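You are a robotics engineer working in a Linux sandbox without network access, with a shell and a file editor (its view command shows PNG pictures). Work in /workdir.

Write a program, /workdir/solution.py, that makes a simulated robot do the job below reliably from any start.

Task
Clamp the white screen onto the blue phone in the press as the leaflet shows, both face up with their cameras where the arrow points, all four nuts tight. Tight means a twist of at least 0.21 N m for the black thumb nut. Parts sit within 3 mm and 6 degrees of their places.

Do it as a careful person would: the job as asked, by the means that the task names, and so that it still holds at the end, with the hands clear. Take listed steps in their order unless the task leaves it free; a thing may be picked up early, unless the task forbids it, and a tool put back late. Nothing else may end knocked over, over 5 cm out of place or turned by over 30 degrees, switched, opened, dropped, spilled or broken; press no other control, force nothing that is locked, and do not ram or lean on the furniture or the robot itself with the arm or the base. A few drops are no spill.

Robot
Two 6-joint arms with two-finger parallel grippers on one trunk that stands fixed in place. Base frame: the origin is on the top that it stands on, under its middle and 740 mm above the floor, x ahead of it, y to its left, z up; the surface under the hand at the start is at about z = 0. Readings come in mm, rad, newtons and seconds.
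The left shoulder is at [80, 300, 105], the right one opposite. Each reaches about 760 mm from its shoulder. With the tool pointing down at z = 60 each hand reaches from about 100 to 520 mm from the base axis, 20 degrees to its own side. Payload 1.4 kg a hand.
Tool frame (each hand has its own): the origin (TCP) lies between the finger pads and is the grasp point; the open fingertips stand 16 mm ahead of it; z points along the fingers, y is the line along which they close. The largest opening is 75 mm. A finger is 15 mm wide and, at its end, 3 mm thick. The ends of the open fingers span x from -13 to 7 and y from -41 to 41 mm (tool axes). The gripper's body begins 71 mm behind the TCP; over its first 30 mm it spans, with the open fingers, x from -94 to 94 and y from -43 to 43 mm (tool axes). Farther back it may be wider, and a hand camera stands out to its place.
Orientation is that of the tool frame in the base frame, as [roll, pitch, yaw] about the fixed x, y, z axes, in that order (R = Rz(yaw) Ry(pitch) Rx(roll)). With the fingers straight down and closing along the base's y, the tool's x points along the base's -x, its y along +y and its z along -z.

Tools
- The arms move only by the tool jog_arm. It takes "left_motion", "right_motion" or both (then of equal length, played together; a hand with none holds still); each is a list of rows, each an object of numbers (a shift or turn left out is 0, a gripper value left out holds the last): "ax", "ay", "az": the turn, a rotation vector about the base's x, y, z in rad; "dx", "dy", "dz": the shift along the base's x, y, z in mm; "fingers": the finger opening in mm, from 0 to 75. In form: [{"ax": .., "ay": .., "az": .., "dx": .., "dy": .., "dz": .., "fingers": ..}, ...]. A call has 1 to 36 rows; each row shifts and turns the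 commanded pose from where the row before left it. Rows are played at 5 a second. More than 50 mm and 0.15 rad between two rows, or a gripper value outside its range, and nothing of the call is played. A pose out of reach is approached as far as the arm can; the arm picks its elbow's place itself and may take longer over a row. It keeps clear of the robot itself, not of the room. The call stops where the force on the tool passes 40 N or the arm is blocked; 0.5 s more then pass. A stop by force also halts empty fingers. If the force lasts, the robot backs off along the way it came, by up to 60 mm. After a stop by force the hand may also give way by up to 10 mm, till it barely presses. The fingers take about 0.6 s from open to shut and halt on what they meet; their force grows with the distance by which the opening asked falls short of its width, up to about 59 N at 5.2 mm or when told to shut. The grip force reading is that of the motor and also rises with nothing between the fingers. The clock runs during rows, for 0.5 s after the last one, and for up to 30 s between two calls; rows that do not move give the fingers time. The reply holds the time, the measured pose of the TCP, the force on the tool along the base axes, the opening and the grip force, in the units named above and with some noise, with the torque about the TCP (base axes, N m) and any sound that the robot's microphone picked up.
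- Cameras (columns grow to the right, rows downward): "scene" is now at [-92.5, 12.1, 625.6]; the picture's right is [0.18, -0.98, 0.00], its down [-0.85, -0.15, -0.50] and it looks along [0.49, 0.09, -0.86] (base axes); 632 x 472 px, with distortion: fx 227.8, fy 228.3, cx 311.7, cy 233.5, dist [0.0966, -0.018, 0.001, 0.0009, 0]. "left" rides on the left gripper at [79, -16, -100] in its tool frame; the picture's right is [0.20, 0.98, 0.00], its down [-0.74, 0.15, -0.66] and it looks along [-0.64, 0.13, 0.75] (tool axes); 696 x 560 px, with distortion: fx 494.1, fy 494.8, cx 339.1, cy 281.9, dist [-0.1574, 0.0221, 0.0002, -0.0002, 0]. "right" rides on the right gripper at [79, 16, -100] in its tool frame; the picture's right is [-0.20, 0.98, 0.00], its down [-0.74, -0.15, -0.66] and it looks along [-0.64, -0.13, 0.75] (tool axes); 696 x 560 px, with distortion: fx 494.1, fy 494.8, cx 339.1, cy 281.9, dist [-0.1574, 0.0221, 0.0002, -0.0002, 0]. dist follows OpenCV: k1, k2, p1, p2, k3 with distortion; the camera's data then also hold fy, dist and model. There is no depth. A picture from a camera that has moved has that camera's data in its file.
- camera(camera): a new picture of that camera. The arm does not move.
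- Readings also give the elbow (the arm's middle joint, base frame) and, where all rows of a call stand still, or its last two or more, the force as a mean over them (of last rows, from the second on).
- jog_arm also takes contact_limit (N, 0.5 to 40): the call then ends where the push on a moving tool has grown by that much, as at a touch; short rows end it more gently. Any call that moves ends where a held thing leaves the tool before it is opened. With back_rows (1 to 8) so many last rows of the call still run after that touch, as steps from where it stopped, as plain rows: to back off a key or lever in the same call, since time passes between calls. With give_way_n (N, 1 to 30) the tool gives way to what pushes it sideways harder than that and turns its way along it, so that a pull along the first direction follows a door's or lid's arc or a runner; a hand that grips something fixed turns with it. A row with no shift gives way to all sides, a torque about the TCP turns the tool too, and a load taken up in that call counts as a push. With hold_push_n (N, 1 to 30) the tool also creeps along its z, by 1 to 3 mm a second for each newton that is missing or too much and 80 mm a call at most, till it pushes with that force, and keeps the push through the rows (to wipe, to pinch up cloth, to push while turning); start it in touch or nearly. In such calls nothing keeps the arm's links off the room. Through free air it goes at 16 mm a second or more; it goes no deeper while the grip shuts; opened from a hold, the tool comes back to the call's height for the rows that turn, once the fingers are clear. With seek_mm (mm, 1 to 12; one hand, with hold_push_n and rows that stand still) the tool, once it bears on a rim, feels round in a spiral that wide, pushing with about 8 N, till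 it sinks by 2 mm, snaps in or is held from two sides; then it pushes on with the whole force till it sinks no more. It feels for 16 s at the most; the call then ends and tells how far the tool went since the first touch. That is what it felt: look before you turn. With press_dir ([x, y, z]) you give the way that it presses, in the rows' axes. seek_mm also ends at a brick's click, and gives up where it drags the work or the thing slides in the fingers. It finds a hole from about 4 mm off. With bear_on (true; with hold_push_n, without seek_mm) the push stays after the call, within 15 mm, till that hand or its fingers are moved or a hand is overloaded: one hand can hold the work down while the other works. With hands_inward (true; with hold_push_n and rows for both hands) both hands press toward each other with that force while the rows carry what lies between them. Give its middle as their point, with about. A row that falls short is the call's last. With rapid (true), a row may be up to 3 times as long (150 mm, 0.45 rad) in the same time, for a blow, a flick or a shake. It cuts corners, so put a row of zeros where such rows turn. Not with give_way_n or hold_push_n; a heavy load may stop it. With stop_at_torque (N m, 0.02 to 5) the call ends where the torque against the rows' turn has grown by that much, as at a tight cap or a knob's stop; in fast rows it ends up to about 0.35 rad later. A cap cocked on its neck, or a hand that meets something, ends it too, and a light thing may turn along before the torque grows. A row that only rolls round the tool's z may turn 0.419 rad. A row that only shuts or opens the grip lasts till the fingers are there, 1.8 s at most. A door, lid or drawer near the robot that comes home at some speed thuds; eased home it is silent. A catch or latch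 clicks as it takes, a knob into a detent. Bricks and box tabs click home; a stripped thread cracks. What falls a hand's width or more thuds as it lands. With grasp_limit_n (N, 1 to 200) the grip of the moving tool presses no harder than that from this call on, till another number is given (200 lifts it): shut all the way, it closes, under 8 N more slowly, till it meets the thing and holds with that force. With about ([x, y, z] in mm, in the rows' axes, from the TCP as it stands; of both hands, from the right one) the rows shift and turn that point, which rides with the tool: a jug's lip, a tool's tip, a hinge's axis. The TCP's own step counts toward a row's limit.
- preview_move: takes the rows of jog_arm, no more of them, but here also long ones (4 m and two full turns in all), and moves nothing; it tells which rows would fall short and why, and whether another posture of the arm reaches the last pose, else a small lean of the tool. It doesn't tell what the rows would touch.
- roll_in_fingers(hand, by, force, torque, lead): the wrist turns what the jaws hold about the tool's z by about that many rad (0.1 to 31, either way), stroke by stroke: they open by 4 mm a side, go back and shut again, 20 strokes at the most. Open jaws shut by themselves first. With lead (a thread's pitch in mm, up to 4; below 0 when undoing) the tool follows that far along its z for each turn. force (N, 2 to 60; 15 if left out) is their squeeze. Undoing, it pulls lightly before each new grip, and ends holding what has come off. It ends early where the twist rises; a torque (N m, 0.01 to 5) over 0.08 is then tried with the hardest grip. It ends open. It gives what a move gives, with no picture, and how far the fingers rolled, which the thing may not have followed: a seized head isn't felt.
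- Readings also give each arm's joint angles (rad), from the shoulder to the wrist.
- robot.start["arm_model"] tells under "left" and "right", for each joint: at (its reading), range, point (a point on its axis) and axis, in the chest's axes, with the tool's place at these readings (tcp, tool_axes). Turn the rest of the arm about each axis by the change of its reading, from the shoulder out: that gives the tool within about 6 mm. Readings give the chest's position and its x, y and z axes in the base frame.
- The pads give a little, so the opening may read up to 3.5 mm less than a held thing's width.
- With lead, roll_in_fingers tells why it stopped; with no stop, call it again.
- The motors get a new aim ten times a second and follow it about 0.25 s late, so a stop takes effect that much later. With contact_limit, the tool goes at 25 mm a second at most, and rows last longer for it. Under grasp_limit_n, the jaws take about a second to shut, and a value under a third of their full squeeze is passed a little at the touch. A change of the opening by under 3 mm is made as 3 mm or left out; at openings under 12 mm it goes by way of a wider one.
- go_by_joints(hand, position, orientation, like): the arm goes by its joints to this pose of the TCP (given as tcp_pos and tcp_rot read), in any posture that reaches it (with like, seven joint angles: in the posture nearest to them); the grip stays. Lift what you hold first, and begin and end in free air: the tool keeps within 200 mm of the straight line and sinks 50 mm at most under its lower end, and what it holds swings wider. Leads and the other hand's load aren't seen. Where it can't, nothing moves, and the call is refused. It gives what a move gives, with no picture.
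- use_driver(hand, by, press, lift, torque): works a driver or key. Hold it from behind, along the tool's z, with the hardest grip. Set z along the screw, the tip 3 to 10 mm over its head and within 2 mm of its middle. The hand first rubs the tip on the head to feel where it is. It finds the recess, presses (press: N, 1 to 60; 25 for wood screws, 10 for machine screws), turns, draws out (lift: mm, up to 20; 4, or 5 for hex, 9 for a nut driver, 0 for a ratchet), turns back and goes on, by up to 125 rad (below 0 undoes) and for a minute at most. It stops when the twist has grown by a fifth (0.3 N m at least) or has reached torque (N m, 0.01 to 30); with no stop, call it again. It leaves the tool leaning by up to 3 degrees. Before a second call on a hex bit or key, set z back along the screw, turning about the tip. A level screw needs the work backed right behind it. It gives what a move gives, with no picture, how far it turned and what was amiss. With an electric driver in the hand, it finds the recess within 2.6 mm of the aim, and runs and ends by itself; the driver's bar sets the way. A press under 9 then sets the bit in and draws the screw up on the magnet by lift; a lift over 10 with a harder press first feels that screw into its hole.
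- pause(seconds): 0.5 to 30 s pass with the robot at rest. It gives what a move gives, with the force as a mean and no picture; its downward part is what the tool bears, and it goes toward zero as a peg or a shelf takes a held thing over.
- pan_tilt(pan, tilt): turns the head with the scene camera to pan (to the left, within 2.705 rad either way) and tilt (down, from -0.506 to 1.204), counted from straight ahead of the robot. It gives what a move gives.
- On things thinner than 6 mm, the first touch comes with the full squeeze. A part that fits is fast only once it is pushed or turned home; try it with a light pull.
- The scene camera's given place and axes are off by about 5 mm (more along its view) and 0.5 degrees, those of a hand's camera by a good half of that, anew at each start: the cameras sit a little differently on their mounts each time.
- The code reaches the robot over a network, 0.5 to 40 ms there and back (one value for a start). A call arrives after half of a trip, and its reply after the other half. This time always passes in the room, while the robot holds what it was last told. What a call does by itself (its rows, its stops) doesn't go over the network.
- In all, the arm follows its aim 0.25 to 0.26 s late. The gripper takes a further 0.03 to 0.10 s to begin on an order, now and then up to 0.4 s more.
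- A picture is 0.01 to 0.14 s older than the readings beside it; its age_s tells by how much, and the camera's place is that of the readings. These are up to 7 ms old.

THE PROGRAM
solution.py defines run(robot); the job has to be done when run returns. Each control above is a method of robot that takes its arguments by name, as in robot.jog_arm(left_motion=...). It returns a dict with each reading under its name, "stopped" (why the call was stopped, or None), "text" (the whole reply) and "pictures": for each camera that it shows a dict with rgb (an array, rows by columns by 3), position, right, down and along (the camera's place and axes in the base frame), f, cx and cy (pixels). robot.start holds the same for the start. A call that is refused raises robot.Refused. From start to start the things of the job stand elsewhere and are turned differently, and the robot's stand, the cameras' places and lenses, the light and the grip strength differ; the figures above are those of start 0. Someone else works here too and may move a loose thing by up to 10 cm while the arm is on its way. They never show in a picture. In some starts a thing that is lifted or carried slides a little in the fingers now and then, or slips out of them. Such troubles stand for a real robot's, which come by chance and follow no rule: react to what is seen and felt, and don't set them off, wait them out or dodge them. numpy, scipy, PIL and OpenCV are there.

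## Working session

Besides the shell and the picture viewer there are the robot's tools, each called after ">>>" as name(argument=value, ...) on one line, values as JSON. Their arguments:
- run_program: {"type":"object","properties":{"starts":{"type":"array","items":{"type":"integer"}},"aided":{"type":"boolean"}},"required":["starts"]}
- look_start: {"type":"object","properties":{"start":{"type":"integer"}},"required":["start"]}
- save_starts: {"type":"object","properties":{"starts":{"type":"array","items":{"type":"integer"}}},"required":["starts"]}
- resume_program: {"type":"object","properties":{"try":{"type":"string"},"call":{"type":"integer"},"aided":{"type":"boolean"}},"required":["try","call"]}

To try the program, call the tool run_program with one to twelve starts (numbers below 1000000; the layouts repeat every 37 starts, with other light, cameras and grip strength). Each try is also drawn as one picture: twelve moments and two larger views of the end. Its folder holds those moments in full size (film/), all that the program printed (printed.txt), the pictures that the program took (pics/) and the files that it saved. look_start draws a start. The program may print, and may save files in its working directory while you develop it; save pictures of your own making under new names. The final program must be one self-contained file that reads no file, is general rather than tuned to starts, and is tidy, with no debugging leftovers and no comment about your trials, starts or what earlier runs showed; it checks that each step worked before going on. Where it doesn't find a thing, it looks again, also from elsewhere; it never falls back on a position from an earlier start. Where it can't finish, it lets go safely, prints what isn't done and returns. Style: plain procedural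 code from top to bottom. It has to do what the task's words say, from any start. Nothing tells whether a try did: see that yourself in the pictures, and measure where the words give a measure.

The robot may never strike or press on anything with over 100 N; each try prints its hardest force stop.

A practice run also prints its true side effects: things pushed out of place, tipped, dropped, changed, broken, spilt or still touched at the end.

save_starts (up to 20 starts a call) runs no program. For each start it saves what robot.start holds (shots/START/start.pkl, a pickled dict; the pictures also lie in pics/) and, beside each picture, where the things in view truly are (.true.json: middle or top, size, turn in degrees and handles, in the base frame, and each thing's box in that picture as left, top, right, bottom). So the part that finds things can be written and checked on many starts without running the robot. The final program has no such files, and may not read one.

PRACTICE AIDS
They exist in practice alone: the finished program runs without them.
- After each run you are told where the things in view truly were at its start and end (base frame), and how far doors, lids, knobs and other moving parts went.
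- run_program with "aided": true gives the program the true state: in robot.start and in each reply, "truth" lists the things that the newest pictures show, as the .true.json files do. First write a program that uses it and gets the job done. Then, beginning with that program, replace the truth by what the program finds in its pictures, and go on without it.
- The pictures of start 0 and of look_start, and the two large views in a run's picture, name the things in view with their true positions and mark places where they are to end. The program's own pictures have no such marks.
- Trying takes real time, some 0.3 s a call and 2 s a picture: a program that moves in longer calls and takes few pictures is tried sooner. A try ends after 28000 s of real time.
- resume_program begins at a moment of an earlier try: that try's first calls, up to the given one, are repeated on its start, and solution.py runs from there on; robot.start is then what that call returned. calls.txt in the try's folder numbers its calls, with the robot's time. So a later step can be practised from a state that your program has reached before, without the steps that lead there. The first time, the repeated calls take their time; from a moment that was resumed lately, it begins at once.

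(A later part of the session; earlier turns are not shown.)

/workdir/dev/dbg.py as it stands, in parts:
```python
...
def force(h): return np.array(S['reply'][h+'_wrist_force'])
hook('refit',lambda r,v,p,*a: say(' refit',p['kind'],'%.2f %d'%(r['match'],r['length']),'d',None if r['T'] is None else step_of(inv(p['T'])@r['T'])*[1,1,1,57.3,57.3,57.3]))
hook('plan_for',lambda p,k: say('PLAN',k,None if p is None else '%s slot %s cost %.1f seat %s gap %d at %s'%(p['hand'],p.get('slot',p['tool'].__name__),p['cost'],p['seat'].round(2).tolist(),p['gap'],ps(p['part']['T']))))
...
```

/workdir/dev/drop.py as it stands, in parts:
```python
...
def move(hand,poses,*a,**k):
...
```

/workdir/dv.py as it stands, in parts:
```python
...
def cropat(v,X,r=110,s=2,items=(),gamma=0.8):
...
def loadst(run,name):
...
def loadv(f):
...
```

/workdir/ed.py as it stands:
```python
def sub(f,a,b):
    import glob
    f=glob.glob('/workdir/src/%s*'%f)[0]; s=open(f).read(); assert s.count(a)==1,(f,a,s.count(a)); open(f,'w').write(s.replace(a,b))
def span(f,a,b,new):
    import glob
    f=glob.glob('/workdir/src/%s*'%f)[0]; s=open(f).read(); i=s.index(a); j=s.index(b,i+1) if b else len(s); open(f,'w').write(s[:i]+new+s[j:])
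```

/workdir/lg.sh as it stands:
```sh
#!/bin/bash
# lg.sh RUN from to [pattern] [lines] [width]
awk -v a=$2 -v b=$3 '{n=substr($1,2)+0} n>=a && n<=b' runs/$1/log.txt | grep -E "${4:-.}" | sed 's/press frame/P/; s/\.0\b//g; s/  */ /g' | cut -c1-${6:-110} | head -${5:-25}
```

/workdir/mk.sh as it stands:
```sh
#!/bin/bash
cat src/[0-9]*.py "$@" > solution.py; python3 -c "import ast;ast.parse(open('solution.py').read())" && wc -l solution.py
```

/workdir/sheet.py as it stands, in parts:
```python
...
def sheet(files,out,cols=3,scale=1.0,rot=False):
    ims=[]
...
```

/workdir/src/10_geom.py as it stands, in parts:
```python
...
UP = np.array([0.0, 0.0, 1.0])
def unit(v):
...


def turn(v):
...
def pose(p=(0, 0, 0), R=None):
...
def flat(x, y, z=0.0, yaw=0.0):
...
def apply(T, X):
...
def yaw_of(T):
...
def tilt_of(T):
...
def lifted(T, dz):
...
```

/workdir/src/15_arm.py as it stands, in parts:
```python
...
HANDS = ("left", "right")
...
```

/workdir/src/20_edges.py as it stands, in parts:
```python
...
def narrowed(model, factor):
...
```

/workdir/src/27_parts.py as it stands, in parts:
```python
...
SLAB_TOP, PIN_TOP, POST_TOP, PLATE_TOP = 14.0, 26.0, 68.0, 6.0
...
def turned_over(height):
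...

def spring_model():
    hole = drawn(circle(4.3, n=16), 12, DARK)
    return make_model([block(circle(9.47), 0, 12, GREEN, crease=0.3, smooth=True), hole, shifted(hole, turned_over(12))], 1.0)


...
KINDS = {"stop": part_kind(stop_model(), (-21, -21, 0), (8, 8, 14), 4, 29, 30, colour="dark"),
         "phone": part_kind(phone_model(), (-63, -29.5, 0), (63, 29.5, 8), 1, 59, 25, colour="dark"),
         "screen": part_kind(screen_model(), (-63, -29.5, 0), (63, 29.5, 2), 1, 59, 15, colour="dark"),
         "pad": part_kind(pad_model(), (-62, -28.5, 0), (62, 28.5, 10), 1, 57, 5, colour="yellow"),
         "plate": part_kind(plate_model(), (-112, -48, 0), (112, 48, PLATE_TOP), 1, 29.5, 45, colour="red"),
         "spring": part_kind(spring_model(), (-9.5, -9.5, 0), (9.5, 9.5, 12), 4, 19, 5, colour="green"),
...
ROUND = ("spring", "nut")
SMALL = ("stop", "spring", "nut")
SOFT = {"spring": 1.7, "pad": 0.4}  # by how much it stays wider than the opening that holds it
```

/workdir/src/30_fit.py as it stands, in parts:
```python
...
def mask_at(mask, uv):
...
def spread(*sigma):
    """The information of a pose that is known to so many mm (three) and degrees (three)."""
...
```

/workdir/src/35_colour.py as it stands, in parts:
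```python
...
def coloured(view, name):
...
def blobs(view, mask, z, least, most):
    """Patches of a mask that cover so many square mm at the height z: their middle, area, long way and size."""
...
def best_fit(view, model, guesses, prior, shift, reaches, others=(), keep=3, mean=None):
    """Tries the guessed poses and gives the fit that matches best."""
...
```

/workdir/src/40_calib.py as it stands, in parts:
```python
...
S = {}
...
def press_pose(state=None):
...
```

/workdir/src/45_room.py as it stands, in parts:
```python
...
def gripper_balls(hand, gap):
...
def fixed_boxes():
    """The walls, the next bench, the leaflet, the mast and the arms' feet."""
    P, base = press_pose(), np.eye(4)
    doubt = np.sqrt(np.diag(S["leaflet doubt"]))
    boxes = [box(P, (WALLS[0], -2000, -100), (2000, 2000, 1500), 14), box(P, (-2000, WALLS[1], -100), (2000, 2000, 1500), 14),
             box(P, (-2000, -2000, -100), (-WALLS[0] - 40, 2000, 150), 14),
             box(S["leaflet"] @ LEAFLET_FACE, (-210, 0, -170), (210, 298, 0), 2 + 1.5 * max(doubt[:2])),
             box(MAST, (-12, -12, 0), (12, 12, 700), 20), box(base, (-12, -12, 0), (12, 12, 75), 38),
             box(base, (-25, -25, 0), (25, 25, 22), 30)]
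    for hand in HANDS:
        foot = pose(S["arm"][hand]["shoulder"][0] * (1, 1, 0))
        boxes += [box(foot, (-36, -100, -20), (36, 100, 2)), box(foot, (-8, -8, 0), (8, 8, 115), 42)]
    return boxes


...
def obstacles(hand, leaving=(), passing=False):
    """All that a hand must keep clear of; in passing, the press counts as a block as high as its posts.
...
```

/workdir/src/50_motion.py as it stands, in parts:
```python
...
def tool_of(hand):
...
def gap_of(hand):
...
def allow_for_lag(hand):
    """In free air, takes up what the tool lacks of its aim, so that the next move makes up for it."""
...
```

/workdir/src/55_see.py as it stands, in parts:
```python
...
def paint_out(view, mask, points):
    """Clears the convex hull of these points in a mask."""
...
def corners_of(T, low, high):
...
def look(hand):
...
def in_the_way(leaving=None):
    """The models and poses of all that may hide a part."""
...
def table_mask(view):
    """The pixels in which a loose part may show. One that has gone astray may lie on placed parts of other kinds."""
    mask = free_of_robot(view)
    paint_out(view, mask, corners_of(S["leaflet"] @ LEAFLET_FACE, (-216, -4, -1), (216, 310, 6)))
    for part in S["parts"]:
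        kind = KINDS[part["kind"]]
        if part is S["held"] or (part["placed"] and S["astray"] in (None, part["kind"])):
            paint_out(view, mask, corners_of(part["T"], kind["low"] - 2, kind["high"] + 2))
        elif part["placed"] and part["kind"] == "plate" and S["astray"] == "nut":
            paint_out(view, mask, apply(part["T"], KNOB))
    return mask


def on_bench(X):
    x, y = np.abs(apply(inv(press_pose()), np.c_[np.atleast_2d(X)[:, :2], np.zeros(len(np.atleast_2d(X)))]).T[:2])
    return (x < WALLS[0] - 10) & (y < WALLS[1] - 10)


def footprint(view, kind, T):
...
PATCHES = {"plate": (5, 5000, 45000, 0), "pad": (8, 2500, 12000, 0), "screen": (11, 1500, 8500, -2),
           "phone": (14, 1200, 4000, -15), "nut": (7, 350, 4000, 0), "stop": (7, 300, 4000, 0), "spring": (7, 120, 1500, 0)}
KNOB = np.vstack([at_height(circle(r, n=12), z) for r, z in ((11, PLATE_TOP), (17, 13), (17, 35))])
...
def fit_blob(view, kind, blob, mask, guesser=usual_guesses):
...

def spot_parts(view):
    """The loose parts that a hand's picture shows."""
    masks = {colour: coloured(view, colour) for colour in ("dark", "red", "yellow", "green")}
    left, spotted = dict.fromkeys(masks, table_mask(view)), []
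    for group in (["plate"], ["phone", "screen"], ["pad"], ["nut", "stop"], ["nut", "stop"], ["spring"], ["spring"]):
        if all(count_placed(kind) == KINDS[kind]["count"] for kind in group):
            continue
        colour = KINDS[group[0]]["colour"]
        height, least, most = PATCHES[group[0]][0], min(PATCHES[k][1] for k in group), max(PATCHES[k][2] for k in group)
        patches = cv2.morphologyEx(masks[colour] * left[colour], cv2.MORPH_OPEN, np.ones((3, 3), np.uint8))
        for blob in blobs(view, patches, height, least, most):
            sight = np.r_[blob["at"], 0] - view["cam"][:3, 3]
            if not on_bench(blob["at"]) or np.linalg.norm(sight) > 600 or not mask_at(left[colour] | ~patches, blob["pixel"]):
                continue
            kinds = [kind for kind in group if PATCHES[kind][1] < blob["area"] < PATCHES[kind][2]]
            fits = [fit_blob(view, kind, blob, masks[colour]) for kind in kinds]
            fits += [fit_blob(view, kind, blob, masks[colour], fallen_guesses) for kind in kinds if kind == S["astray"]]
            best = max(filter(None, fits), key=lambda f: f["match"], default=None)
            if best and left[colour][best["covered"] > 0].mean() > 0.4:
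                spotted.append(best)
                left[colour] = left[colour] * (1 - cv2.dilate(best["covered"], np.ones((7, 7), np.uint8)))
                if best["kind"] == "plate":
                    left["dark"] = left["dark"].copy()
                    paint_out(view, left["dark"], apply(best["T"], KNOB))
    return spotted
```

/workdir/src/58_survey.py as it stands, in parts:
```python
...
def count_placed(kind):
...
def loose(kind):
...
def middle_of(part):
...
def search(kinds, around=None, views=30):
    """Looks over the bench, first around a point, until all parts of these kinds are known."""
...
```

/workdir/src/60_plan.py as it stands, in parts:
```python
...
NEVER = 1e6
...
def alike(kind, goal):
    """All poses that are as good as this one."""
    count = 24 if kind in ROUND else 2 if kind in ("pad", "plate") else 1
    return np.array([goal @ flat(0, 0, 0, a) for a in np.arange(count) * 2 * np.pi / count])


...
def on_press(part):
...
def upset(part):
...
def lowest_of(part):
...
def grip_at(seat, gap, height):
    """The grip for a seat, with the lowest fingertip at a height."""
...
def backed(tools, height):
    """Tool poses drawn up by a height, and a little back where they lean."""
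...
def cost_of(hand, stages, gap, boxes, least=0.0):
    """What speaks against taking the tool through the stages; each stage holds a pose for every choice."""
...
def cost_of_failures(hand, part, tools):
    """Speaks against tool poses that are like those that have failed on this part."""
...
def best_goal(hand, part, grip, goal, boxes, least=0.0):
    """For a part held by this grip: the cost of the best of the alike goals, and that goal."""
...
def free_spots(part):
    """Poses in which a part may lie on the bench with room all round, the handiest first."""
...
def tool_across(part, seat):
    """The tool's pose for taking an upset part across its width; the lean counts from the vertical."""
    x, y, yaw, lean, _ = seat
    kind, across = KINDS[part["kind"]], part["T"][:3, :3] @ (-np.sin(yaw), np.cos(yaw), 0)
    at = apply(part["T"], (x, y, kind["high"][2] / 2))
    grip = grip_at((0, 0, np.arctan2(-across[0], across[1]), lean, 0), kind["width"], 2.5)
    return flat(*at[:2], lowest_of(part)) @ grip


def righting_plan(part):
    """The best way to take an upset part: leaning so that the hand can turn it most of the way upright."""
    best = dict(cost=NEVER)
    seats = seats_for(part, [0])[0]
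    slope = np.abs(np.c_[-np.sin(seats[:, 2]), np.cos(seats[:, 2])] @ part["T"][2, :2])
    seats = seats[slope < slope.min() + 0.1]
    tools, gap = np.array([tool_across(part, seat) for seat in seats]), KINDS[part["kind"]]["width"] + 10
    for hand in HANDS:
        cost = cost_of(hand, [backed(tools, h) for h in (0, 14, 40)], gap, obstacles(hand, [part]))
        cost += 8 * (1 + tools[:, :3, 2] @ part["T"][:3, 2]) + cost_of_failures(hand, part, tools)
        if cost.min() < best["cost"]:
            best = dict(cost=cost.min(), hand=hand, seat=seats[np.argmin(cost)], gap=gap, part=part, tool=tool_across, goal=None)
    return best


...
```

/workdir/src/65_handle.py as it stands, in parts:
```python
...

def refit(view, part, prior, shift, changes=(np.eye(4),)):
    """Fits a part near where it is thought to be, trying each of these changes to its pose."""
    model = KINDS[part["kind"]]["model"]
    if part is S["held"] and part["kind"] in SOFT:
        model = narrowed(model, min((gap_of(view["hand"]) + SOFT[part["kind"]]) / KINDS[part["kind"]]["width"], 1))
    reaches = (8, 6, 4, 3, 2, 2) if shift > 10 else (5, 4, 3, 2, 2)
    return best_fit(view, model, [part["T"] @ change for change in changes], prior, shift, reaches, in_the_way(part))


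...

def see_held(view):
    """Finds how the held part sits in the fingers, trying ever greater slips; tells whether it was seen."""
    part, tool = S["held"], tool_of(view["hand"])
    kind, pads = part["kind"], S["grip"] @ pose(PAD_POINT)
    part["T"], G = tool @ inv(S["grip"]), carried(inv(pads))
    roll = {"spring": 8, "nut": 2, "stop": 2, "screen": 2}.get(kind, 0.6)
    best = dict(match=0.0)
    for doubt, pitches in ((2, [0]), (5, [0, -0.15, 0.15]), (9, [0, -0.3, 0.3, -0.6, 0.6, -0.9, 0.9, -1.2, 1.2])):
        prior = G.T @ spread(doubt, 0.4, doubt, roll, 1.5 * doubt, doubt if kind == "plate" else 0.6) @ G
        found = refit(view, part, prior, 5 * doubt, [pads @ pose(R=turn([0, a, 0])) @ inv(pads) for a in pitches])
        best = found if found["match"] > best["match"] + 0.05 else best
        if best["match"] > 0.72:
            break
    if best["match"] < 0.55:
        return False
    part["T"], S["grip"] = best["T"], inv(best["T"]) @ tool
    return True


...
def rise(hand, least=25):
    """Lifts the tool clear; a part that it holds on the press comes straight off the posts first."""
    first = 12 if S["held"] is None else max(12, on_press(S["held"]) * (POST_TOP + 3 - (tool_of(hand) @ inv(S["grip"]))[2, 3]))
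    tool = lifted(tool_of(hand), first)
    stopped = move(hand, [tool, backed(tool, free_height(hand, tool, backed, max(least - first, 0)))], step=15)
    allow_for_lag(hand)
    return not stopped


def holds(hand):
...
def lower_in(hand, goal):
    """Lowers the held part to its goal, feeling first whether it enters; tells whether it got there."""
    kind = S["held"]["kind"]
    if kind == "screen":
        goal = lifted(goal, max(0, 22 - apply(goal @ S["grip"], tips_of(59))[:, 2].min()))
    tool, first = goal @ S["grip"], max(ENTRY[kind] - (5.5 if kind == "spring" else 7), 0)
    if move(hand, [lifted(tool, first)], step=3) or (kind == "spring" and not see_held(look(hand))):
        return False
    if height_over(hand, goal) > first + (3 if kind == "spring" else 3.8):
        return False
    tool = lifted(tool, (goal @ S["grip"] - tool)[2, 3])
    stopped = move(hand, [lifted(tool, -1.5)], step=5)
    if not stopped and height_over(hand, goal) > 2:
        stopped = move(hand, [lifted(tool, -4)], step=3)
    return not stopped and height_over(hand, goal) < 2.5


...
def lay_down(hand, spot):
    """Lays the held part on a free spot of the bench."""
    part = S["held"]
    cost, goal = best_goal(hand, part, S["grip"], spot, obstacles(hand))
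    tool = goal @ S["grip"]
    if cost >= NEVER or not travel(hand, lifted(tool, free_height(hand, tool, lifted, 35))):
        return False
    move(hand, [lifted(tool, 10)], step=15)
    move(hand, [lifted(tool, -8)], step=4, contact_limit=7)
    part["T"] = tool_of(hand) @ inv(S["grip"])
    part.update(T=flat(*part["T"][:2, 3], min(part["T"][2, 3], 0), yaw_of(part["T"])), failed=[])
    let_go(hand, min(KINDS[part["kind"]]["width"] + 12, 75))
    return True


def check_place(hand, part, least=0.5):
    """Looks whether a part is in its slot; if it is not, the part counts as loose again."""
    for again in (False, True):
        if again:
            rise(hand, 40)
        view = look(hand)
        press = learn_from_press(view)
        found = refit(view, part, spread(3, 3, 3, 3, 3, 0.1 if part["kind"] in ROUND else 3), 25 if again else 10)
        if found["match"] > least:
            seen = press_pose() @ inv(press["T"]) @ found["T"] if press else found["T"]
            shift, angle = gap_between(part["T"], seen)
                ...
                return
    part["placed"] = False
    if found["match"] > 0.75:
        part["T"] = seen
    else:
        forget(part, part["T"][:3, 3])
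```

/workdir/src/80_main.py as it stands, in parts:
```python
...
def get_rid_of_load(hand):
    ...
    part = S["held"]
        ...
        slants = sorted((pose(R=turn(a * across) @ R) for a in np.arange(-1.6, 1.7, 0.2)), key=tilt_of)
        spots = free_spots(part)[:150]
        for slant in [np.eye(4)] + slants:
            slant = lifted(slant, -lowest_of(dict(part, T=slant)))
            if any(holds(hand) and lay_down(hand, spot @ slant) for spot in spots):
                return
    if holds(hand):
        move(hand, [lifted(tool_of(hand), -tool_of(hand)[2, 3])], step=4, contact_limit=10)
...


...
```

View /workdir/v/s.png

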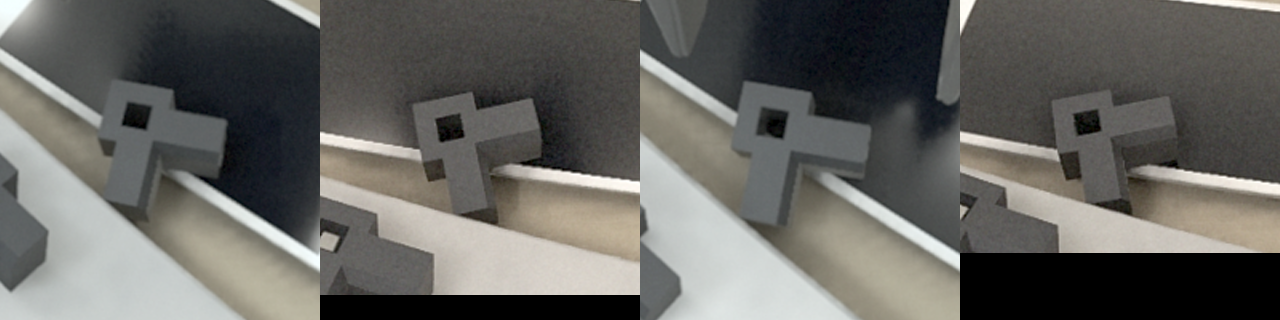

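```bash
cd /workdir && python3 - <<'E'
from ed import *
sub('27','''def spring_model():''','''STOP_TURNED_OVER = turned_over(14) @ flat(0, 0, 0, np.pi / 2)  # the same outline, but for the chamfers


def spring_model():''')
sub('60','''    return np.array([goal @ flat(0, 0, 0, a) for a in np.arange(count) * 2 * np.pi / count])''',
'''    return np.array([flat(*goal[:3, 3], a) @ pose(R=goal[:3, :3]) for a in np.arange(count) * 2 * np.pi / count])''')
sub('60','''    kind = KINDS[part["kind"]]
    return corners_of(part["T"], kind["low"] + (1, 1, 0), kind["high"] - (1, 1, 0))[:, 2].min()
''','''    kind = KINDS[part["kind"]]
    if part["kind"] in SMALL:
        return apply(part["T"], kind["model"]["X"])[:, 2].min()
    return corners_of(part["T"], kind["low"] + (1, 1, 0), kind["high"] - (1, 1, 0))[:, 2].min()


def tipped(part):
    """The pose into which a part tips when it is let go on the bench."""
    up, middle = part["T"][2, :3], apply(inv(part["T"]), middle_of(part))
    face = unit(up * ((1, 1, 0) if abs(up[2]) < 0.42 else UP))
    T = part["T"] @ pose(middle, turn(unit(np.cross(face, up)) * np.arccos(min(face @ up, 1)))) @ pose(-middle)
    return lifted(T, -max(lowest_of(dict(part, T=T)), min(0, lowest_of(part))))
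''')
sub('60','''    grip = grip_at((0, 0, np.arctan2(-across[0], across[1]), lean, 0), kind["width"], 2.5)
    return flat(*at[:2], lowest_of(part)) @ grip''','''    height = max(lowest_of(part) + 2.5, at[2] - 8)
    return flat(*at[:2]) @ grip_at((0, 0, np.arctan2(-across[0], across[1]), lean, 0), kind["width"], height)''')
sub('60','''    """The best way to take an upset part: leaning so that the hand can turn it most of the way upright."""''',
'''    """The best way to take an upset part: leaning so that the hand can turn it a quarter turn nearer to upright."""''')
sub('60','''    for hand in HANDS:
        cost = cost_of(hand, [backed(tools, h) for h in (0, 14, 40)], gap, obstacles(hand, [part]))
        cost += 8 * (1 + tools[:, :3, 2] @ part["T"][:3, 2]) + cost_of_failures(hand, part, tools)
''','''    x, y, z = (tools[:, :3, 2] @ part["T"][:3, :3]).T
    dislike = (8 + 20 * max(0, -part["T"][2, 2])) * (1 + z) + 3 * (1 - x - y) * (part["kind"] == "stop")
    for hand in HANDS:
        cost = cost_of(hand, [backed(tools, h) for h in (0, 14, 40)], gap, obstacles(hand, [part]))
        cost += dislike + cost_of_failures(hand, part, tools)
''')
span('65','def refit','def see_held','''def refit(view, part, prior, shift, changes=(np.eye(4),), any_colour=False):
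    """Fits a part near where it is thought to be, trying each of these changes to its pose."""
    model = KINDS[part["kind"]]["model"]
    if part is S["held"] and part["kind"] in SOFT:
        model = narrowed(model, min((gap_of(view["hand"]) + SOFT[part["kind"]]) / KINDS[part["kind"]]["width"], 1))
    if any_colour:
        model = dict(model, colour=0 * model["colour"])
    reaches = (8, 6, 4, 3, 2, 2) if shift > 10 else (5, 4, 3, 2, 2)
    return best_fit(view, model, [part["T"] @ change for change in changes], prior, shift, reaches, in_the_way(part))


def see_lying(view, part, doubt):
    """Improves the pose of a loose part; tells whether it is still there. The first look also tells how it is turned."""
    kind, first, astray = part["kind"], doubt > 5, part["kind"] == S["astray"]
    slant = 2 if kind in ("phone", "screen") else 0.4
    if on_press(part) or (astray and 0.06 < tilt_of(part["T"]) < 3.08):
        slant = doubt
    prior = spread(doubt, doubt, doubt / 2, slant, slant, 0.1 if kind in ROUND else doubt)
    shift = int(2 * doubt * view["f"] / np.linalg.norm(view["cam"][:3, 3] - part["T"][:3, 3]))
    found = refit(view, part, prior, shift, [flat(0, 0, 0, a) for a in (0, np.pi)[:1 + (kind == "screen" and first)]])
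    on_dark = astray and kind in SMALL and found["match"] < 0.62
    if on_dark:
        found = refit(view, part, prior, shift, any_colour=True)
    if found["match"] < (0.7 if on_dark else 0.62) or found["length"] < 60:
        return False
    part.update(T=found["T"], worth=1)
    if kind == "stop" and astray and first:
        fits = [refit(view, part, prior, 4, [change], on_dark) for change in (np.eye(4), STOP_TURNED_OVER)]
        part["T"] = max(fits, key=lambda f: f["match"] - 0.025 * f["T"][2, 2])["T"]
    return True


''')
sub('65','''    first = 12 if S["held"] is None else max(12, on_press(S["held"]) * (POST_TOP + 3 - (tool_of(hand) @ inv(S["grip"]))[2, 3]))
''','''    first = 12
    if S["held"] is not None and on_press(S["held"]):
        first = max(first, POST_TOP + 3 - lowest_of(dict(S["held"], T=tool_of(hand) @ inv(S["grip"]))))
''')
sub('65','''    if move(hand, [lifted(tool, first)], step=3) or (kind == "spring" and not see_held(look(hand))):
        return False
''','''    if not holds(hand) or move(hand, [lifted(tool, first)], step=3):
        return False
    if kind == "spring" and not (holds(hand) and see_held(look(hand))):
        return False
''')
sub('65','''    move(hand, [lifted(tool, 10)], step=15)
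    move(hand, [lifted(tool, -8)], step=4, contact_limit=7)
    part["T"] = tool_of(hand) @ inv(S["grip"])
    part.update(T=flat(*part["T"][:2, 3], min(part["T"][2, 3], 0), yaw_of(part["T"])), failed=[])
''','''    move(hand, [lifted(tool, 12)], step=15)
    allow_for_lag(hand)
    move(hand, [lifted(tool, -5)], step=3, contact_limit=14)
    part.update(T=tipped(dict(part, T=tool_of(hand) @ inv(S["grip"]))), failed=[])
''')
sub('65','''    part["placed"] = False
    if found["match"] > 0.75:
        part["T"] = seen
    else:
''','''    part["placed"] = False
    if part["kind"] == "nut" and found["match"] > least and seen[2, 3] < part["T"][2, 3] - 4 and shift < 8:
        part["T"], S["astray"] = flat(*seen[:3, 3]) @ turned_over(13), "nut"  # only upside down does it slide over the thread
    elif found["match"] > 0.75:
        part["T"] = seen
    else:
''')
sub('80','''        spots = free_spots(part)[:150]
        for slant in [np.eye(4)] + slants:
            slant = lifted(slant, -lowest_of(dict(part, T=slant)))
            if any(holds(hand) and lay_down(hand, spot @ slant) for spot in spots):
                return
''','''        spots, balls = free_spots(part)[:100], gripper_balls(hand, gap_of(hand) + 12)
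        for slant in [np.eye(4)] + slants:
            slant = lifted(slant, -lowest_of(dict(part, T=slant)))
            short = max(0, (balls[:, 3] - apply(slant @ S["grip"], balls[:, :3])[:, 2]).max())
            if short < 6 and any(holds(hand) and lay_down(hand, spot @ lifted(slant, short)) for spot in spots):
                return
''')
span('55','def spot_parts',None,'''def spot_group(view, group, masks, left):
    """The parts of these kinds, alike in colour, that show in the pixels that are left; it takes theirs away."""
    colour, spotted = KINDS[group[0]]["colour"], []
    height, least, most = PATCHES[group[0]][0], min(PATCHES[k][1] for k in group), max(PATCHES[k][2] for k in group)
    patches = cv2.morphologyEx(masks[colour] * left[colour], cv2.MORPH_OPEN, np.ones((3, 3), np.uint8))
    for blob in blobs(view, patches, height, least, most):
        sight = np.r_[blob["at"], 0] - view["cam"][:3, 3]
        if not on_bench(blob["at"]) or np.linalg.norm(sight) > 600 or not mask_at(left[colour] | ~patches, blob["pixel"]):
            continue
        kinds = [kind for kind in group if PATCHES[kind][1] < blob["area"] < PATCHES[kind][2]]
        fits = list(filter(None, (fit_blob(view, kind, blob, masks[colour]) for kind in kinds)))
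        if S["astray"] in kinds and np.linalg.norm(sight) < 420 and all(f["match"] < 0.93 for f in fits):
            fits += filter(None, [fit_blob(view, S["astray"], blob, masks[colour], fallen_guesses)])
        best = max(fits, key=lambda f: f["match"], default=None)
        if best and left[colour][best["covered"] > 0].mean() > 0.4:
            spotted.append(best)
            left[colour][cv2.dilate(best["covered"], np.ones((7, 7), np.uint8)) > 0] = 0
            if best["kind"] == "plate":
                paint_out(view, left["dark"], apply(best["T"], KNOB))
    return spotted


def spot_parts(view):
    """The loose parts that a hand's picture shows. Small ones that hide each other show in a second round."""
    masks, allowed = {colour: coloured(view, colour) for colour in ("dark", "red", "yellow", "green")}, table_mask(view)
    left, spotted = {colour: allowed.copy() for colour in masks}, []
    for group in (["plate"], ["phone", "screen"], ["pad"], ["nut", "stop"], ["spring"]):
        if any(count_placed(kind) < KINDS[kind]["count"] for kind in group):
            found = spot_group(view, group, masks, left)
            spotted += found + (spot_group(view, group, masks, left) if found and group[0] in SMALL else [])
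    return spotted
''')
E
cat > t66.py <<'E'
from dv import *
print(STOP_TURNED_OVER)
# righting feasibility
loadst('028_start13','ready'); S['astray']='stop'
for kind,F in (('stop',STOP_TURNED_OVER),('nut',turned_over(13))):
  for p in loose(kind)[:3]:
    p['T']=p['T']@F; o=[]
    for stage in range(3):
        if not upset(p): break
        pl=righting_plan(p)
        if pl['cost']>=NEVER: o.append('none'); break
        h=pl['hand']; tool=tool_across(p,pl['seat']); g=inv(p['T'])@tool; S['held']=p; S['grip']=g; t0=time.time()
        R,across=p['T'][:3,:3],tool[:3,1]; spots=free_spots(p)[:100]; balls=gripper_balls(h,42); done=None
        for sl in [np.eye(4)]+sorted((pose(R=turn(a*across)@R) for a in np.arange(-1.6,1.7,0.2)),key=tilt_of):
            sl=lifted(sl,-lowest_of(dict(p,T=sl))); short=max(0,(balls[:,3]-apply(sl@g,balls[:,:3])[:,2]).max())
            if short<6:
                for k,sp in enumerate(spots):
                    c,goal=best_goal(h,p,g,sp@lifted(sl,short),obstacles(h))
                    if c<NEVER: done=goal; break
            if done is not None: break
        p['T']=tipped(dict(p,T=done)); S['held']=None
        o.append('%s lean %.2f -> tilt %d spot %d short %.1f cost %.1f up %s %.0fs'%(h,pl['seat'][3],np.degrees(tilt_of(done)),k,short,c,p['T'][2,:3].round(1),time.time()-t0))
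    print(kind,' | '.join(o))
E
python t66.py 2>&1 | tail -12
```

```text
[[-0.  1.  0.  0.]
 [ 1.  0.  0.  0.]
 [ 0.  0. -1. 14.]
 [ 0.  0.  0.  1.]]
stop left lean 0.77 -> tilt 99 spot 1 short 0.0 cost 0.0 up [-1. -0.  0.] 0s | left lean -0.50 -> tilt 21 spot 0 short 0.0 cost 0.7 up [0. 0. 1.] 0s
stop right lean 0.77 -> tilt 99 spot 0 short 0.0 cost 1.6 up [ 0. -1.  0.] 0s | right lean 0.26 -> tilt 44 spot 0 short 0.0 cost 1.1 up [-0.  0.  1.] 0s
stop right lean 0.77 -> tilt 99 spot 4 short 0.0 cost 0.0 up [-0.  1.  0.] 0s | right lean 0.39 -> tilt 32 spot 11 short 0.0 cost 0.0 up [ 0. -0.  1.] 0s
nut right lean 0.77 -> tilt 99 spot 0 short 0.0 cost 0.0 up [ 0.5 -0.9  0. ] 0s | left lean 0.77 -> tilt 21 spot 26 short 0.0 cost 1.2 up [-0.  0.  1.] 0s
nut left lean 0.77 -> tilt 99 spot 15 short 0.0 cost 1.2 up [0.9 0.5 0. ] 0s | right lean 0.00 -> tilt 44 spot 0 short 0.0 cost 1.0 up [-0. -0.  1.] 0s
nut right lean 0.77 -> tilt 99 spot 0 short 0.0 cost 0.2 up [0.5 0.9 0. ] 0s | right lean 0.39 -> tilt 32 spot 0 short 0.0 cost 0.3 up [-0. -0.  1.] 0s
```

```bash
cd /workdir && python3 - <<'E'
from ed import *
sub('60','3 * (1 - x - y)','6 * (1 - x - y)')
E
sed -i '/^def tighten_nuts/d' dev/drop.py
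cat > ed.sh <<'E'
#!/bin/bash
for d in runs/$1*; do echo "== $d: $(tail -1 $d/printed.txt | cut -c1-70)"; python3 - $d ${2:-1500} <<'P'
import sys,re
o=[]
for l in open(sys.argv[1]+'/log.txt'):
    n=l.split()[0][1:]; w=l.split()
    if 'DROP' in l: o.append('\n%s DROP %s %s'%(n,w[3],w[4][0]))
    elif 'TRUTH' in l: o.append('T%s%s'%(re.search(r'tilt (\S+)',l)[1],re.sub(r'[ .]+',',',l.split('frame')[1].strip()).replace('[,','[').replace(',]',']')))
    elif 'SEARCH False' in l: o.append('NOTFOUND')
    elif 'APPROACH FAILED' in l: o.append('af')
    elif 'SITS False' in l: o.append(n+':nosit')
    elif 'SITS True' in l: o.append('ok')
    elif 'LAID' in l: o.append('laid')
    elif 'tool_across' in l: o.append(n+':right')
    elif 'tool_beside' in l: o.append('shove')
    elif re.search(r'PLAN \w+ None',l): o.append('NOPLAN')
    elif 'passed its limit' in l: o.append(n+':FORCE'+re.search(r'at (\d+)',l)[1])
    elif 'PARK FAILED' in l: o.append('PARKFAIL')
    elif 'KIND' in l: o.append('[%s %s %s]'%tuple(w[3:6]))
print(' '.join(o).replace('\n',' | ')[:int(sys.argv[2])])
P
done
E
./mk.sh dev/dbg.py dev/drop.py
```

```text
2321 solution.py
```

>>> run_program(starts=[6,7,10,12], aided=true)

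```text
start 6: the program crashed; ended at 283 s after 118 calls; force stops 0; side effects: none; picture: runs/031_start6/film.png
truly, at the start (base frame, mm): corner stop middle [452.0, 32.0, 7.0], turned -167.0 degrees; corner stop middle [250.0, 381.0, 7.0], turned 86.0 degrees; corner stop middle [166.0, 123.0, 7.0], turned -24.0 degrees; corner stop middle [151.0, -13.0, 7.0], turned -6.0 degrees; blue phone body middle [357.0, 289.0, 4.0], turned -115.0 degrees; white screen middle [450.0, 133.0, 12.0], turned -90.0 degrees; yellow foam pad middle [515.0, 452.0, 5.0], turned 166.0 degrees; red press plate middle [483.0, -242.0, 17.0], turned -5.0 degrees; rubber spring middle [118.0, -117.0, 6.0], turned 113.0 degrees; rubber spring middle [247.0, -34.0, 6.0], turned -48.0 degrees; rubber spring middle [443.0, -50.0, 6.0], turned -131.0 degrees; rubber spring middle [246.0, -282.0, 6.0], turned 120.0 degrees; black thumb nut middle [341.0, -137.0, 7.0], turned -129.0 degrees; black thumb nut middle [234.0, 183.0, 7.0], turned -87.0 degrees; black thumb nut middle [267.0, -213.0, 7.0], turned -176.0 degrees; black thumb nut middle [214.0, -341.0, 7.0], turned -136.0 degrees
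truly, at the end (base frame, mm): corner stop middle [452.0, 32.0, 7.0], turned -167.0 degrees; corner stop middle [250.0, 381.0, 7.0], turned 86.0 degrees; corner stop middle [193.0, 107.0, 15.0], turned -85.0 degrees; corner stop middle [151.0, -13.0, 7.0], turned -6.0 degrees; blue phone body middle [357.0, 289.0, 4.0], turned -115.0 degrees; white screen middle [450.0, 133.0, 12.0], turned -90.0 degrees; yellow foam pad middle [515.0, 452.0, 5.0], turned 166.0 degrees; red press plate middle [483.0, -242.0, 17.0], turned -5.0 degrees; rubber spring middle [118.0, -117.0, 6.0], turned 113.0 degrees; rubber spring middle [247.0, -34.0, 6.0], turned -48.0 degrees; rubber spring middle [443.0, -50.0, 6.0], turned -131.0 degrees; rubber spring middle [246.0, -282.0, 6.0], turned 120.0 degrees; black thumb nut middle [341.0, -137.0, 7.0], turned -129.0 degrees; black thumb nut middle [234.0, 183.0, 7.0], turned -87.0 degrees; black thumb nut middle [267.0, -213.0, 7.0], turned -176.0 degrees; black thumb nut middle [214.0, -341.0, 7.0], turned -136.0 degrees
Traceback (most recent call last):
  File "solution.py", line 2280, in run
    def run(robot): _run(Spy(robot))
                    ~~~~^^^^^^^^^^^^
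  File "solution.py", line 2204, in run
    undone = do_job()
  File "solution.py", line 2244, in g
    r=f(*a,**k)
  File "solution.py", line 2195, in do_job
    if not do_kind(kind):
           ~~~~~~~^^^^^^
  File "solution.py", line 2244, in g
    r=f(*a,**k)
  File "solution.py", line 2186, in do_kind
    fit_one(kind)
    ~~~~~~~^^^^^^
  File "solution.py", line 2173, in fit_one
    elif take(plan):
         ~~~~^^^^^^
  File "solution.py", line 2244, in g
    r=f(*a,**k)
  File "solution.py", line 1864, in take
    hand, part, tool = plan["hand"], plan["part"], approach(plan)
                                                   ~~~~~~~~^^^^^^
  File "solution.py", line 2244, in g
    r=f(*a,**k)
  File "solution.py", line 1835, in approach
    see_lying(view, other, 5)
    ~~~~~~~~~^^^^^^^^^^^^^^^^
  File "solution.py", line 1764, in see_lying
    found = refit(view, part, prior, shift, any_colour=True)
  File "solution.py", line 2245, in g
    if after: after(r,*a,**k)
              ~~~~~^^^^^^^^^^
TypeError: <lambda>() got an unexpected keyword argument 'any_colour'

start 7: the program ran to its end; ended at 1432 s after 991 calls; force stops 0; side effects: none; picture: runs/031_start7/film.png
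truly, at the start (base frame, mm): corner stop middle [244.0, 64.0, 7.0], turned 8.0 degrees; corner stop middle [333.0, 367.0, 7.0], turned 138.0 degrees; corner stop middle [105.0, 134.0, 7.0], turned 70.0 degrees; blue phone body middle [415.0, 333.0, 15.0], turned -93.0 degrees; white screen middle [421.0, 165.0, 10.0], turned -85.0 degrees; yellow foam pad middle [399.0, 507.0, 5.0], turned -54.0 degrees; red press plate middle [358.0, -260.0, 17.0], turned 99.0 degrees; rubber spring middle [356.0, -79.0, 6.0], turned -62.0 degrees; rubber spring middle [192.0, -160.0, 6.0], turned 134.0 degrees; rubber spring middle [248.0, 135.0, 6.0], turned -161.0 degrees; rubber spring middle [208.0, -286.0, 6.0], turned -150.0 degrees; black thumb nut middle [484.0, 46.0, 7.0], turned 101.0 degrees; black thumb nut middle [281.0, -46.0, 7.0], turned 81.0 degrees; black thumb nut middle [221.0, 2.0, 7.0], turned 99.0 degrees; black thumb nut middle [426.0, 13.0, 7.0], turned -132.0 degrees; leaflet middle [620.0, 212.0, 133.0], turned -90.0 degrees
truly, at the end (base frame, mm): corner stop middle [294.0, 187.0, 22.0], turned 89.0 degrees; corner stop middle [294.0, 58.0, 22.0], turned -180.0 degrees; red press plate middle [325.0, 122.0, 52.0], turned 90.0 degrees; rubber spring middle [360.0, 221.0, 46.0], turned -173.0 degrees; black thumb nut middle [290.0, 24.0, 59.0], turned 30.0 degrees; black thumb nut middle [360.0, 220.0, 59.0], turned 177.0 degrees; black thumb nut middle [290.0, 220.0, 59.0], turned 108.0 degrees; black thumb nut middle [360.0, 24.0, 59.0], turned 167.0 degrees; leaflet middle [620.0, 212.0, 133.0], turned -90.0 degrees
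real 842 0.45 0.55 0.58 0.53
Done: the screen is clamped on the phone and all four nuts are tight.

start 10: the program ran to its end; ended at 426 s after 244 calls; force stops 0; side effects: none; picture: runs/031_start10/film.png
truly, at the start (base frame, mm): corner stop middle [111.0, 152.0, 7.0], turned -100.0 degrees; corner stop middle [253.0, -148.0, 7.0], turned -42.0 degrees; corner stop middle [227.0, 210.0, 7.0], turned -4.0 degrees; corner stop middle [161.0, -176.0, 7.0], turned -115.0 degrees; blue phone body middle [284.0, 114.0, 15.0], turned -38.0 degrees; white screen middle [424.0, 2.0, 12.0], turned -50.0 degrees; yellow foam pad middle [133.0, 48.0, 5.0], turned -108.0 degrees; red press plate middle [681.0, -264.0, 17.0], turned 83.0 degrees; rubber spring middle [474.0, -466.0, 6.0], turned 92.0 degrees; rubber spring middle [508.0, -183.0, 6.0], turned 11.0 degrees; black thumb nut middle [339.0, -380.0, 7.0], turned 83.0 degrees; black thumb nut middle [221.0, -325.0, 7.0], turned 164.0 degrees; black thumb nut middle [471.0, -311.0, 7.0], turned 13.0 degrees; black thumb nut middle [356.0, -234.0, 7.0], turned -147.0 degrees; leaflet middle [546.0, 118.0, 133.0], turned -46.0 degrees
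truly, at the end (base frame, mm): corner stop middle [379.0, -174.0, 22.0], turned -135.0 degrees; corner stop middle [289.0, -84.0, 22.0], turned 135.0 degrees; corner stop middle [331.0, -41.0, 22.0], turned 44.0 degrees; corner stop middle [422.0, -132.0, 22.0], turned -45.0 degrees; blue phone body middle [376.0, -21.0, 14.0], turned -45.0 degrees; white screen middle [451.0, 9.0, 11.0], turned -67.0 degrees; yellow foam pad middle [133.0, 48.0, 5.0], turned -108.0 degrees; red press plate middle [681.0, -264.0, 17.0], turned 83.0 degrees; rubber spring middle [607.0, -493.0, 6.0], turned -17.0 degrees; rubber spring middle [474.0, -466.0, 6.0], turned 92.0 degrees; rubber spring middle [391.0, -544.0, 6.0], turned -148.0 degrees; rubber spring middle [508.0, -183.0, 6.0], turned 11.0 degrees; black thumb nut middle [339.0, -380.0, 7.0], turned 83.0 degrees; black thumb nut middle [221.0, -325.0, 7.0], turned 164.0 degrees; black thumb nut middle [471.0, -311.0, 7.0], turned 13.0 degrees; black thumb nut middle [356.0, -234.0, 7.0], turned -147.0 degrees
real 312 0.00 0.00 0.00 0.00
Not done: putting in place: phone, screen, pad, plate, spring, nut; tightening the nuts

start 12: the program crashed; ended at 449 s after 264 calls; force stops 0; side effects: none; picture: runs/031_start12/film.png
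truly, at the start (base frame, mm): corner stop middle [225.0, 86.0, 7.0], turned 166.0 degrees; corner stop middle [149.0, -108.0, 7.0], turned -16.0 degrees; corner stop middle [86.0, 132.0, 7.0], turned -1.0 degrees; corner stop middle [175.0, -25.0, 7.0], turned 52.0 degrees; blue phone body middle [413.0, 136.0, 14.0], turned -109.0 degrees; white screen middle [428.0, -14.0, 11.0], turned -90.0 degrees; yellow foam pad middle [353.0, 306.0, 5.0], turned -1.0 degrees; red press plate middle [437.0, -311.0, 17.0], turned -94.0 degrees; rubber spring middle [251.0, -123.0, 6.0], turned -98.0 degrees; rubber spring middle [305.0, -255.0, 6.0], turned -114.0 degrees; rubber spring middle [468.0, -105.0, 6.0], turned -30.0 degrees; black thumb nut middle [283.0, -361.0, 7.0], turned 116.0 degrees; black thumb nut middle [411.0, -529.0, 7.0], turned -33.0 degrees; black thumb nut middle [214.0, -209.0, 7.0], turned 13.0 degrees; leaflet middle [619.0, -77.0, 133.0], turned -90.0 degrees
truly, at the end (base frame, mm): corner stop middle [356.0, -14.0, 22.0], turned 1.0 degrees; corner stop middle [337.0, -37.0, 26.0], turned -46.0 degrees; corner stop middle [86.0, 132.0, 7.0], turned -1.0 degrees; corner stop middle [295.0, -142.0, 22.0], turned -180.0 degrees; blue phone body middle [413.0, 136.0, 14.0], turned -109.0 degrees; white screen middle [428.0, -14.0, 11.0], turned -90.0 degrees; yellow foam pad middle [353.0, 306.0, 5.0], turned -1.0 degrees; red press plate middle [437.0, -311.0, 17.0], turned -94.0 degrees; rubber spring middle [251.0, -123.0, 6.0], turned -98.0 degrees; rubber spring middle [305.0, -255.0, 6.0], turned -114.0 degrees; rubber spring middle [468.0, -105.0, 6.0], turned -30.0 degrees; rubber spring middle [263.0, -444.0, 6.0], turned 58.0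 degrees; black thumb nut middle [283.0, -361.0, 7.0], turned 116.0 degrees; black thumb nut middle [411.0, -529.0, 7.0], turned -33.0 degrees; black thumb nut middle [214.0, -209.0, 7.0], turned 13.0 degrees; black thumb nut middle [310.0, -554.0, 7.0], turned 41.0 degrees
Traceback (most recent call last):
  File "solution.py", line 2280, in run
    def run(robot): _run(Spy(robot))
                    ~~~~^^^^^^^^^^^^
  File "solution.py", line 2204, in run
    undone = do_job()
  File "solution.py", line 2244, in g
    r=f(*a,**k)
  File "solution.py", line 2195, in do_job
    if not do_kind(kind):
           ~~~~~~~^^^^^^
  File "solution.py", line 2244, in g
    r=f(*a,**k)
  File "solution.py", line 2186, in do_kind
    fit_one(kind)
    ~~~~~~~^^^^^^
  File "solution.py", line 2173, in fit_one
    elif take(plan):
         ~~~~^^^^^^
  File "solution.py", line 2244, in g
    r=f(*a,**k)
  File "solution.py", line 1864, in take
    hand, part, tool = plan["hand"], plan["part"], approach(plan)
                                                   ~~~~~~~~^^^^^^
  File "solution.py", line 2244, in g
    r=f(*a,**k)
  File "solution.py", line 1836, in approach
    if not see_lying(view, part, 6):
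           ~~~~~~~~~^^^^^^^^^^^^^^^
  File "solution.py", line 1764, in see_lying
    found = refit(view, part, prior, shift, any_colour=True)
  File "solution.py", line 2245, in g
    if after: after(r,*a,**k)
              ~~~~~^^^^^^^^^^
TypeError: <lambda>() got an unexpected keyword argument 'any_colour'
```

```bash
cd /workdir && ./ed.sh 031
```

```text
== runs/031_start10: Not done: putting in place: phone, screen, pad, plate, spring, nut; ti
ok ok ok af  | 130 DROP stop f T0[-35,-170,7]  | 146 DROP stop f T0[-17,-105,7]  | 162 DROP stop f T0[-9,-92,7] ok [stop True 186]  | 198 DROP phone f T0[-146,111,15] T20[-48,76,14] NOPLAN NOPLAN NOPLAN NOPLAN NOPLAN NOPLAN NOPLAN NOPLAN NOPLAN NOPLAN NOPLAN [phone False 312]
== runs/031_start12: TypeError: <lambda>() got an unexpected keyword argument 'any_colour'
 | 49 DROP stop f T90[38,-17,30] 54:nosit 56:right af 58:right laid T0[-114,-148,7] ok  | 104 DROP stop f T0[-14,-129,7]  | 121 DROP stop f T90[-47,13,26] NOTFOUND ok 262:right
== runs/031_start6: TypeError: <lambda>() got an unexpected keyword argument 'any_colour'
 | 67 DROP stop f T180[-39,-255,7] af 98:right laid 115:right T90[-35,-133,15]
== runs/031_start7: Done: the screen is clamped on the phone and all four nuts are tight.
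 | 70 DROP stop r  | 84 DROP stop r ok  | 121 DROP stop f T0[-2,-148,7] ok ok ok [stop True 188]  | 208 DROP phone s ok [phone True 200] shove  | 238 DROP screen r ok [screen True 238]  | 281 DROP pad f T0[-230,122,16] ok [pad True 263]  | 320 DROP plate f T8[260,79,24] ok [plate True 291]  | 360 DROP spring f T0[370,-51,6] ok  | 404 DROP spring s 413:nosit af  | 427 DROP spring r T0[99,-35,46] NOTFOUND ok ok ok [spring True 474]  | 566 DROP nut f T180[-71,-19,47] 571:nosit  | 586 DROP nut f T180[-75,-13,47]  | 604 DROP nut f T0[-78,10,47] 609:nosit ok ok ok ok [nut True 569]
```

```bash
cd /workdir && sed -i "s/hook('refit',lambda r,v,p,\*a:/hook('refit',lambda r,v,p,*a,**k:/" dev/dbg.py && ./lg.sh 031_start10 198 206 "" 9 150; ./lg.sh 031_start12 121 135 "spot|TRUTH" 8; ./lg.sh 031_start7 404 475 "DROP|TRUTH|SITS|PLAN|SEARCH|FORGET" 14 90
cat > pat.py <<'E'
from dv import *
# pat.py RUN x,y,z(press frame) radius n...
X=np.array(list(map(float,sys.argv[2].split(',')))); r=int(sys.argv[3]); ims=[]
for n in sys.argv[4:]:
    v=loadv(f'runs/{sys.argv[1]}/st/p{n}.pkl'); im=cropat(v,apply(press_pose(),X),r,160/r,gamma=0.7); cv2.putText(im,n,(5,20),0,0.6,(0,255,255),2); ims.append(im)
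sheet(ims,'v/s.png',4)
E
```

```text
[198 p64] DROP phone follow P (-120.7 100.4 89.1 y4.7 t7.6) gap 0
[198 p64] TRAVEL FAILED right (354.8 -106.6 99.3 y135.3 t179.9)
[198 p64] PUT False
[198 p64] PUT False
[198 p64] PUT False
[200 p64] FORGET phone
[200 p64] RID None
[202 p65] TRUTH phone [331, 73, 15] tilt 0 P [-146. 111. 15.]
[202 p65] press right 0.93 1268 (356.2 -108.1 0 y-44.9 t0)
[125 p41] TRUTH stop [339, -31, 26] tilt 90 P [-47. 13. 26.]
[125 p41] spot screen1.00@430,-13 phone0.99@417,138 spring1.00@469,-105
[127 p42] spot spring0.95@252,-123 spring1.00@470,-105
[129 p43] spot phone0.99@415,136 screen0.84@430,-13 spring1.00@470,-105
[131 p44] spot screen0.99@428,-13 phone0.95@417,139 stop0.97@186,42 spring0.98@305,-255 spring0.92@251,-123
[133 p45] spot nut0.98@214,-208 spring0.96@252,-124 spring0.99@306,-256 spring0.99@470,-106
[135 p46] spot pad0.99@357,307 spring1.00@470,-106
[404 p114] DROP spring settle P (98.7 -34.8 70.4 y-104.9 t0.4) gap 17.3
[413 p117] FORGET spring
[413 p117] SITS False spring
[415 p118] SEARCH True ['(298.9 34 52.4 y-0.2 t27.6)']
[415 p118] PLAN spring right slot 1 cost 2 seat [0, 0, 0.79, 0.39, 0] gap 35 at (298.9 34 
[417 p119] PLAN spring right slot 1 cost 2 seat [0, 0, 0.79, 0.39, 0] gap 35 at (290 27.5 
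[427 p121] DROP spring rise P (97.1 -38.4 74.2 y136.1 t29.5) gap 0
[429 p121] FORGET spring
[431 p122] TRUTH spring [290, 25, 46] tilt 0 P [ 99. -35. 46.]
[471 p141] SEARCH False []
[471 p141] PLAN spring left slot 2 cost 1.6 seat [0, 0, 5.5, 0.26, 0] gap 35 at (357.3 -79
```

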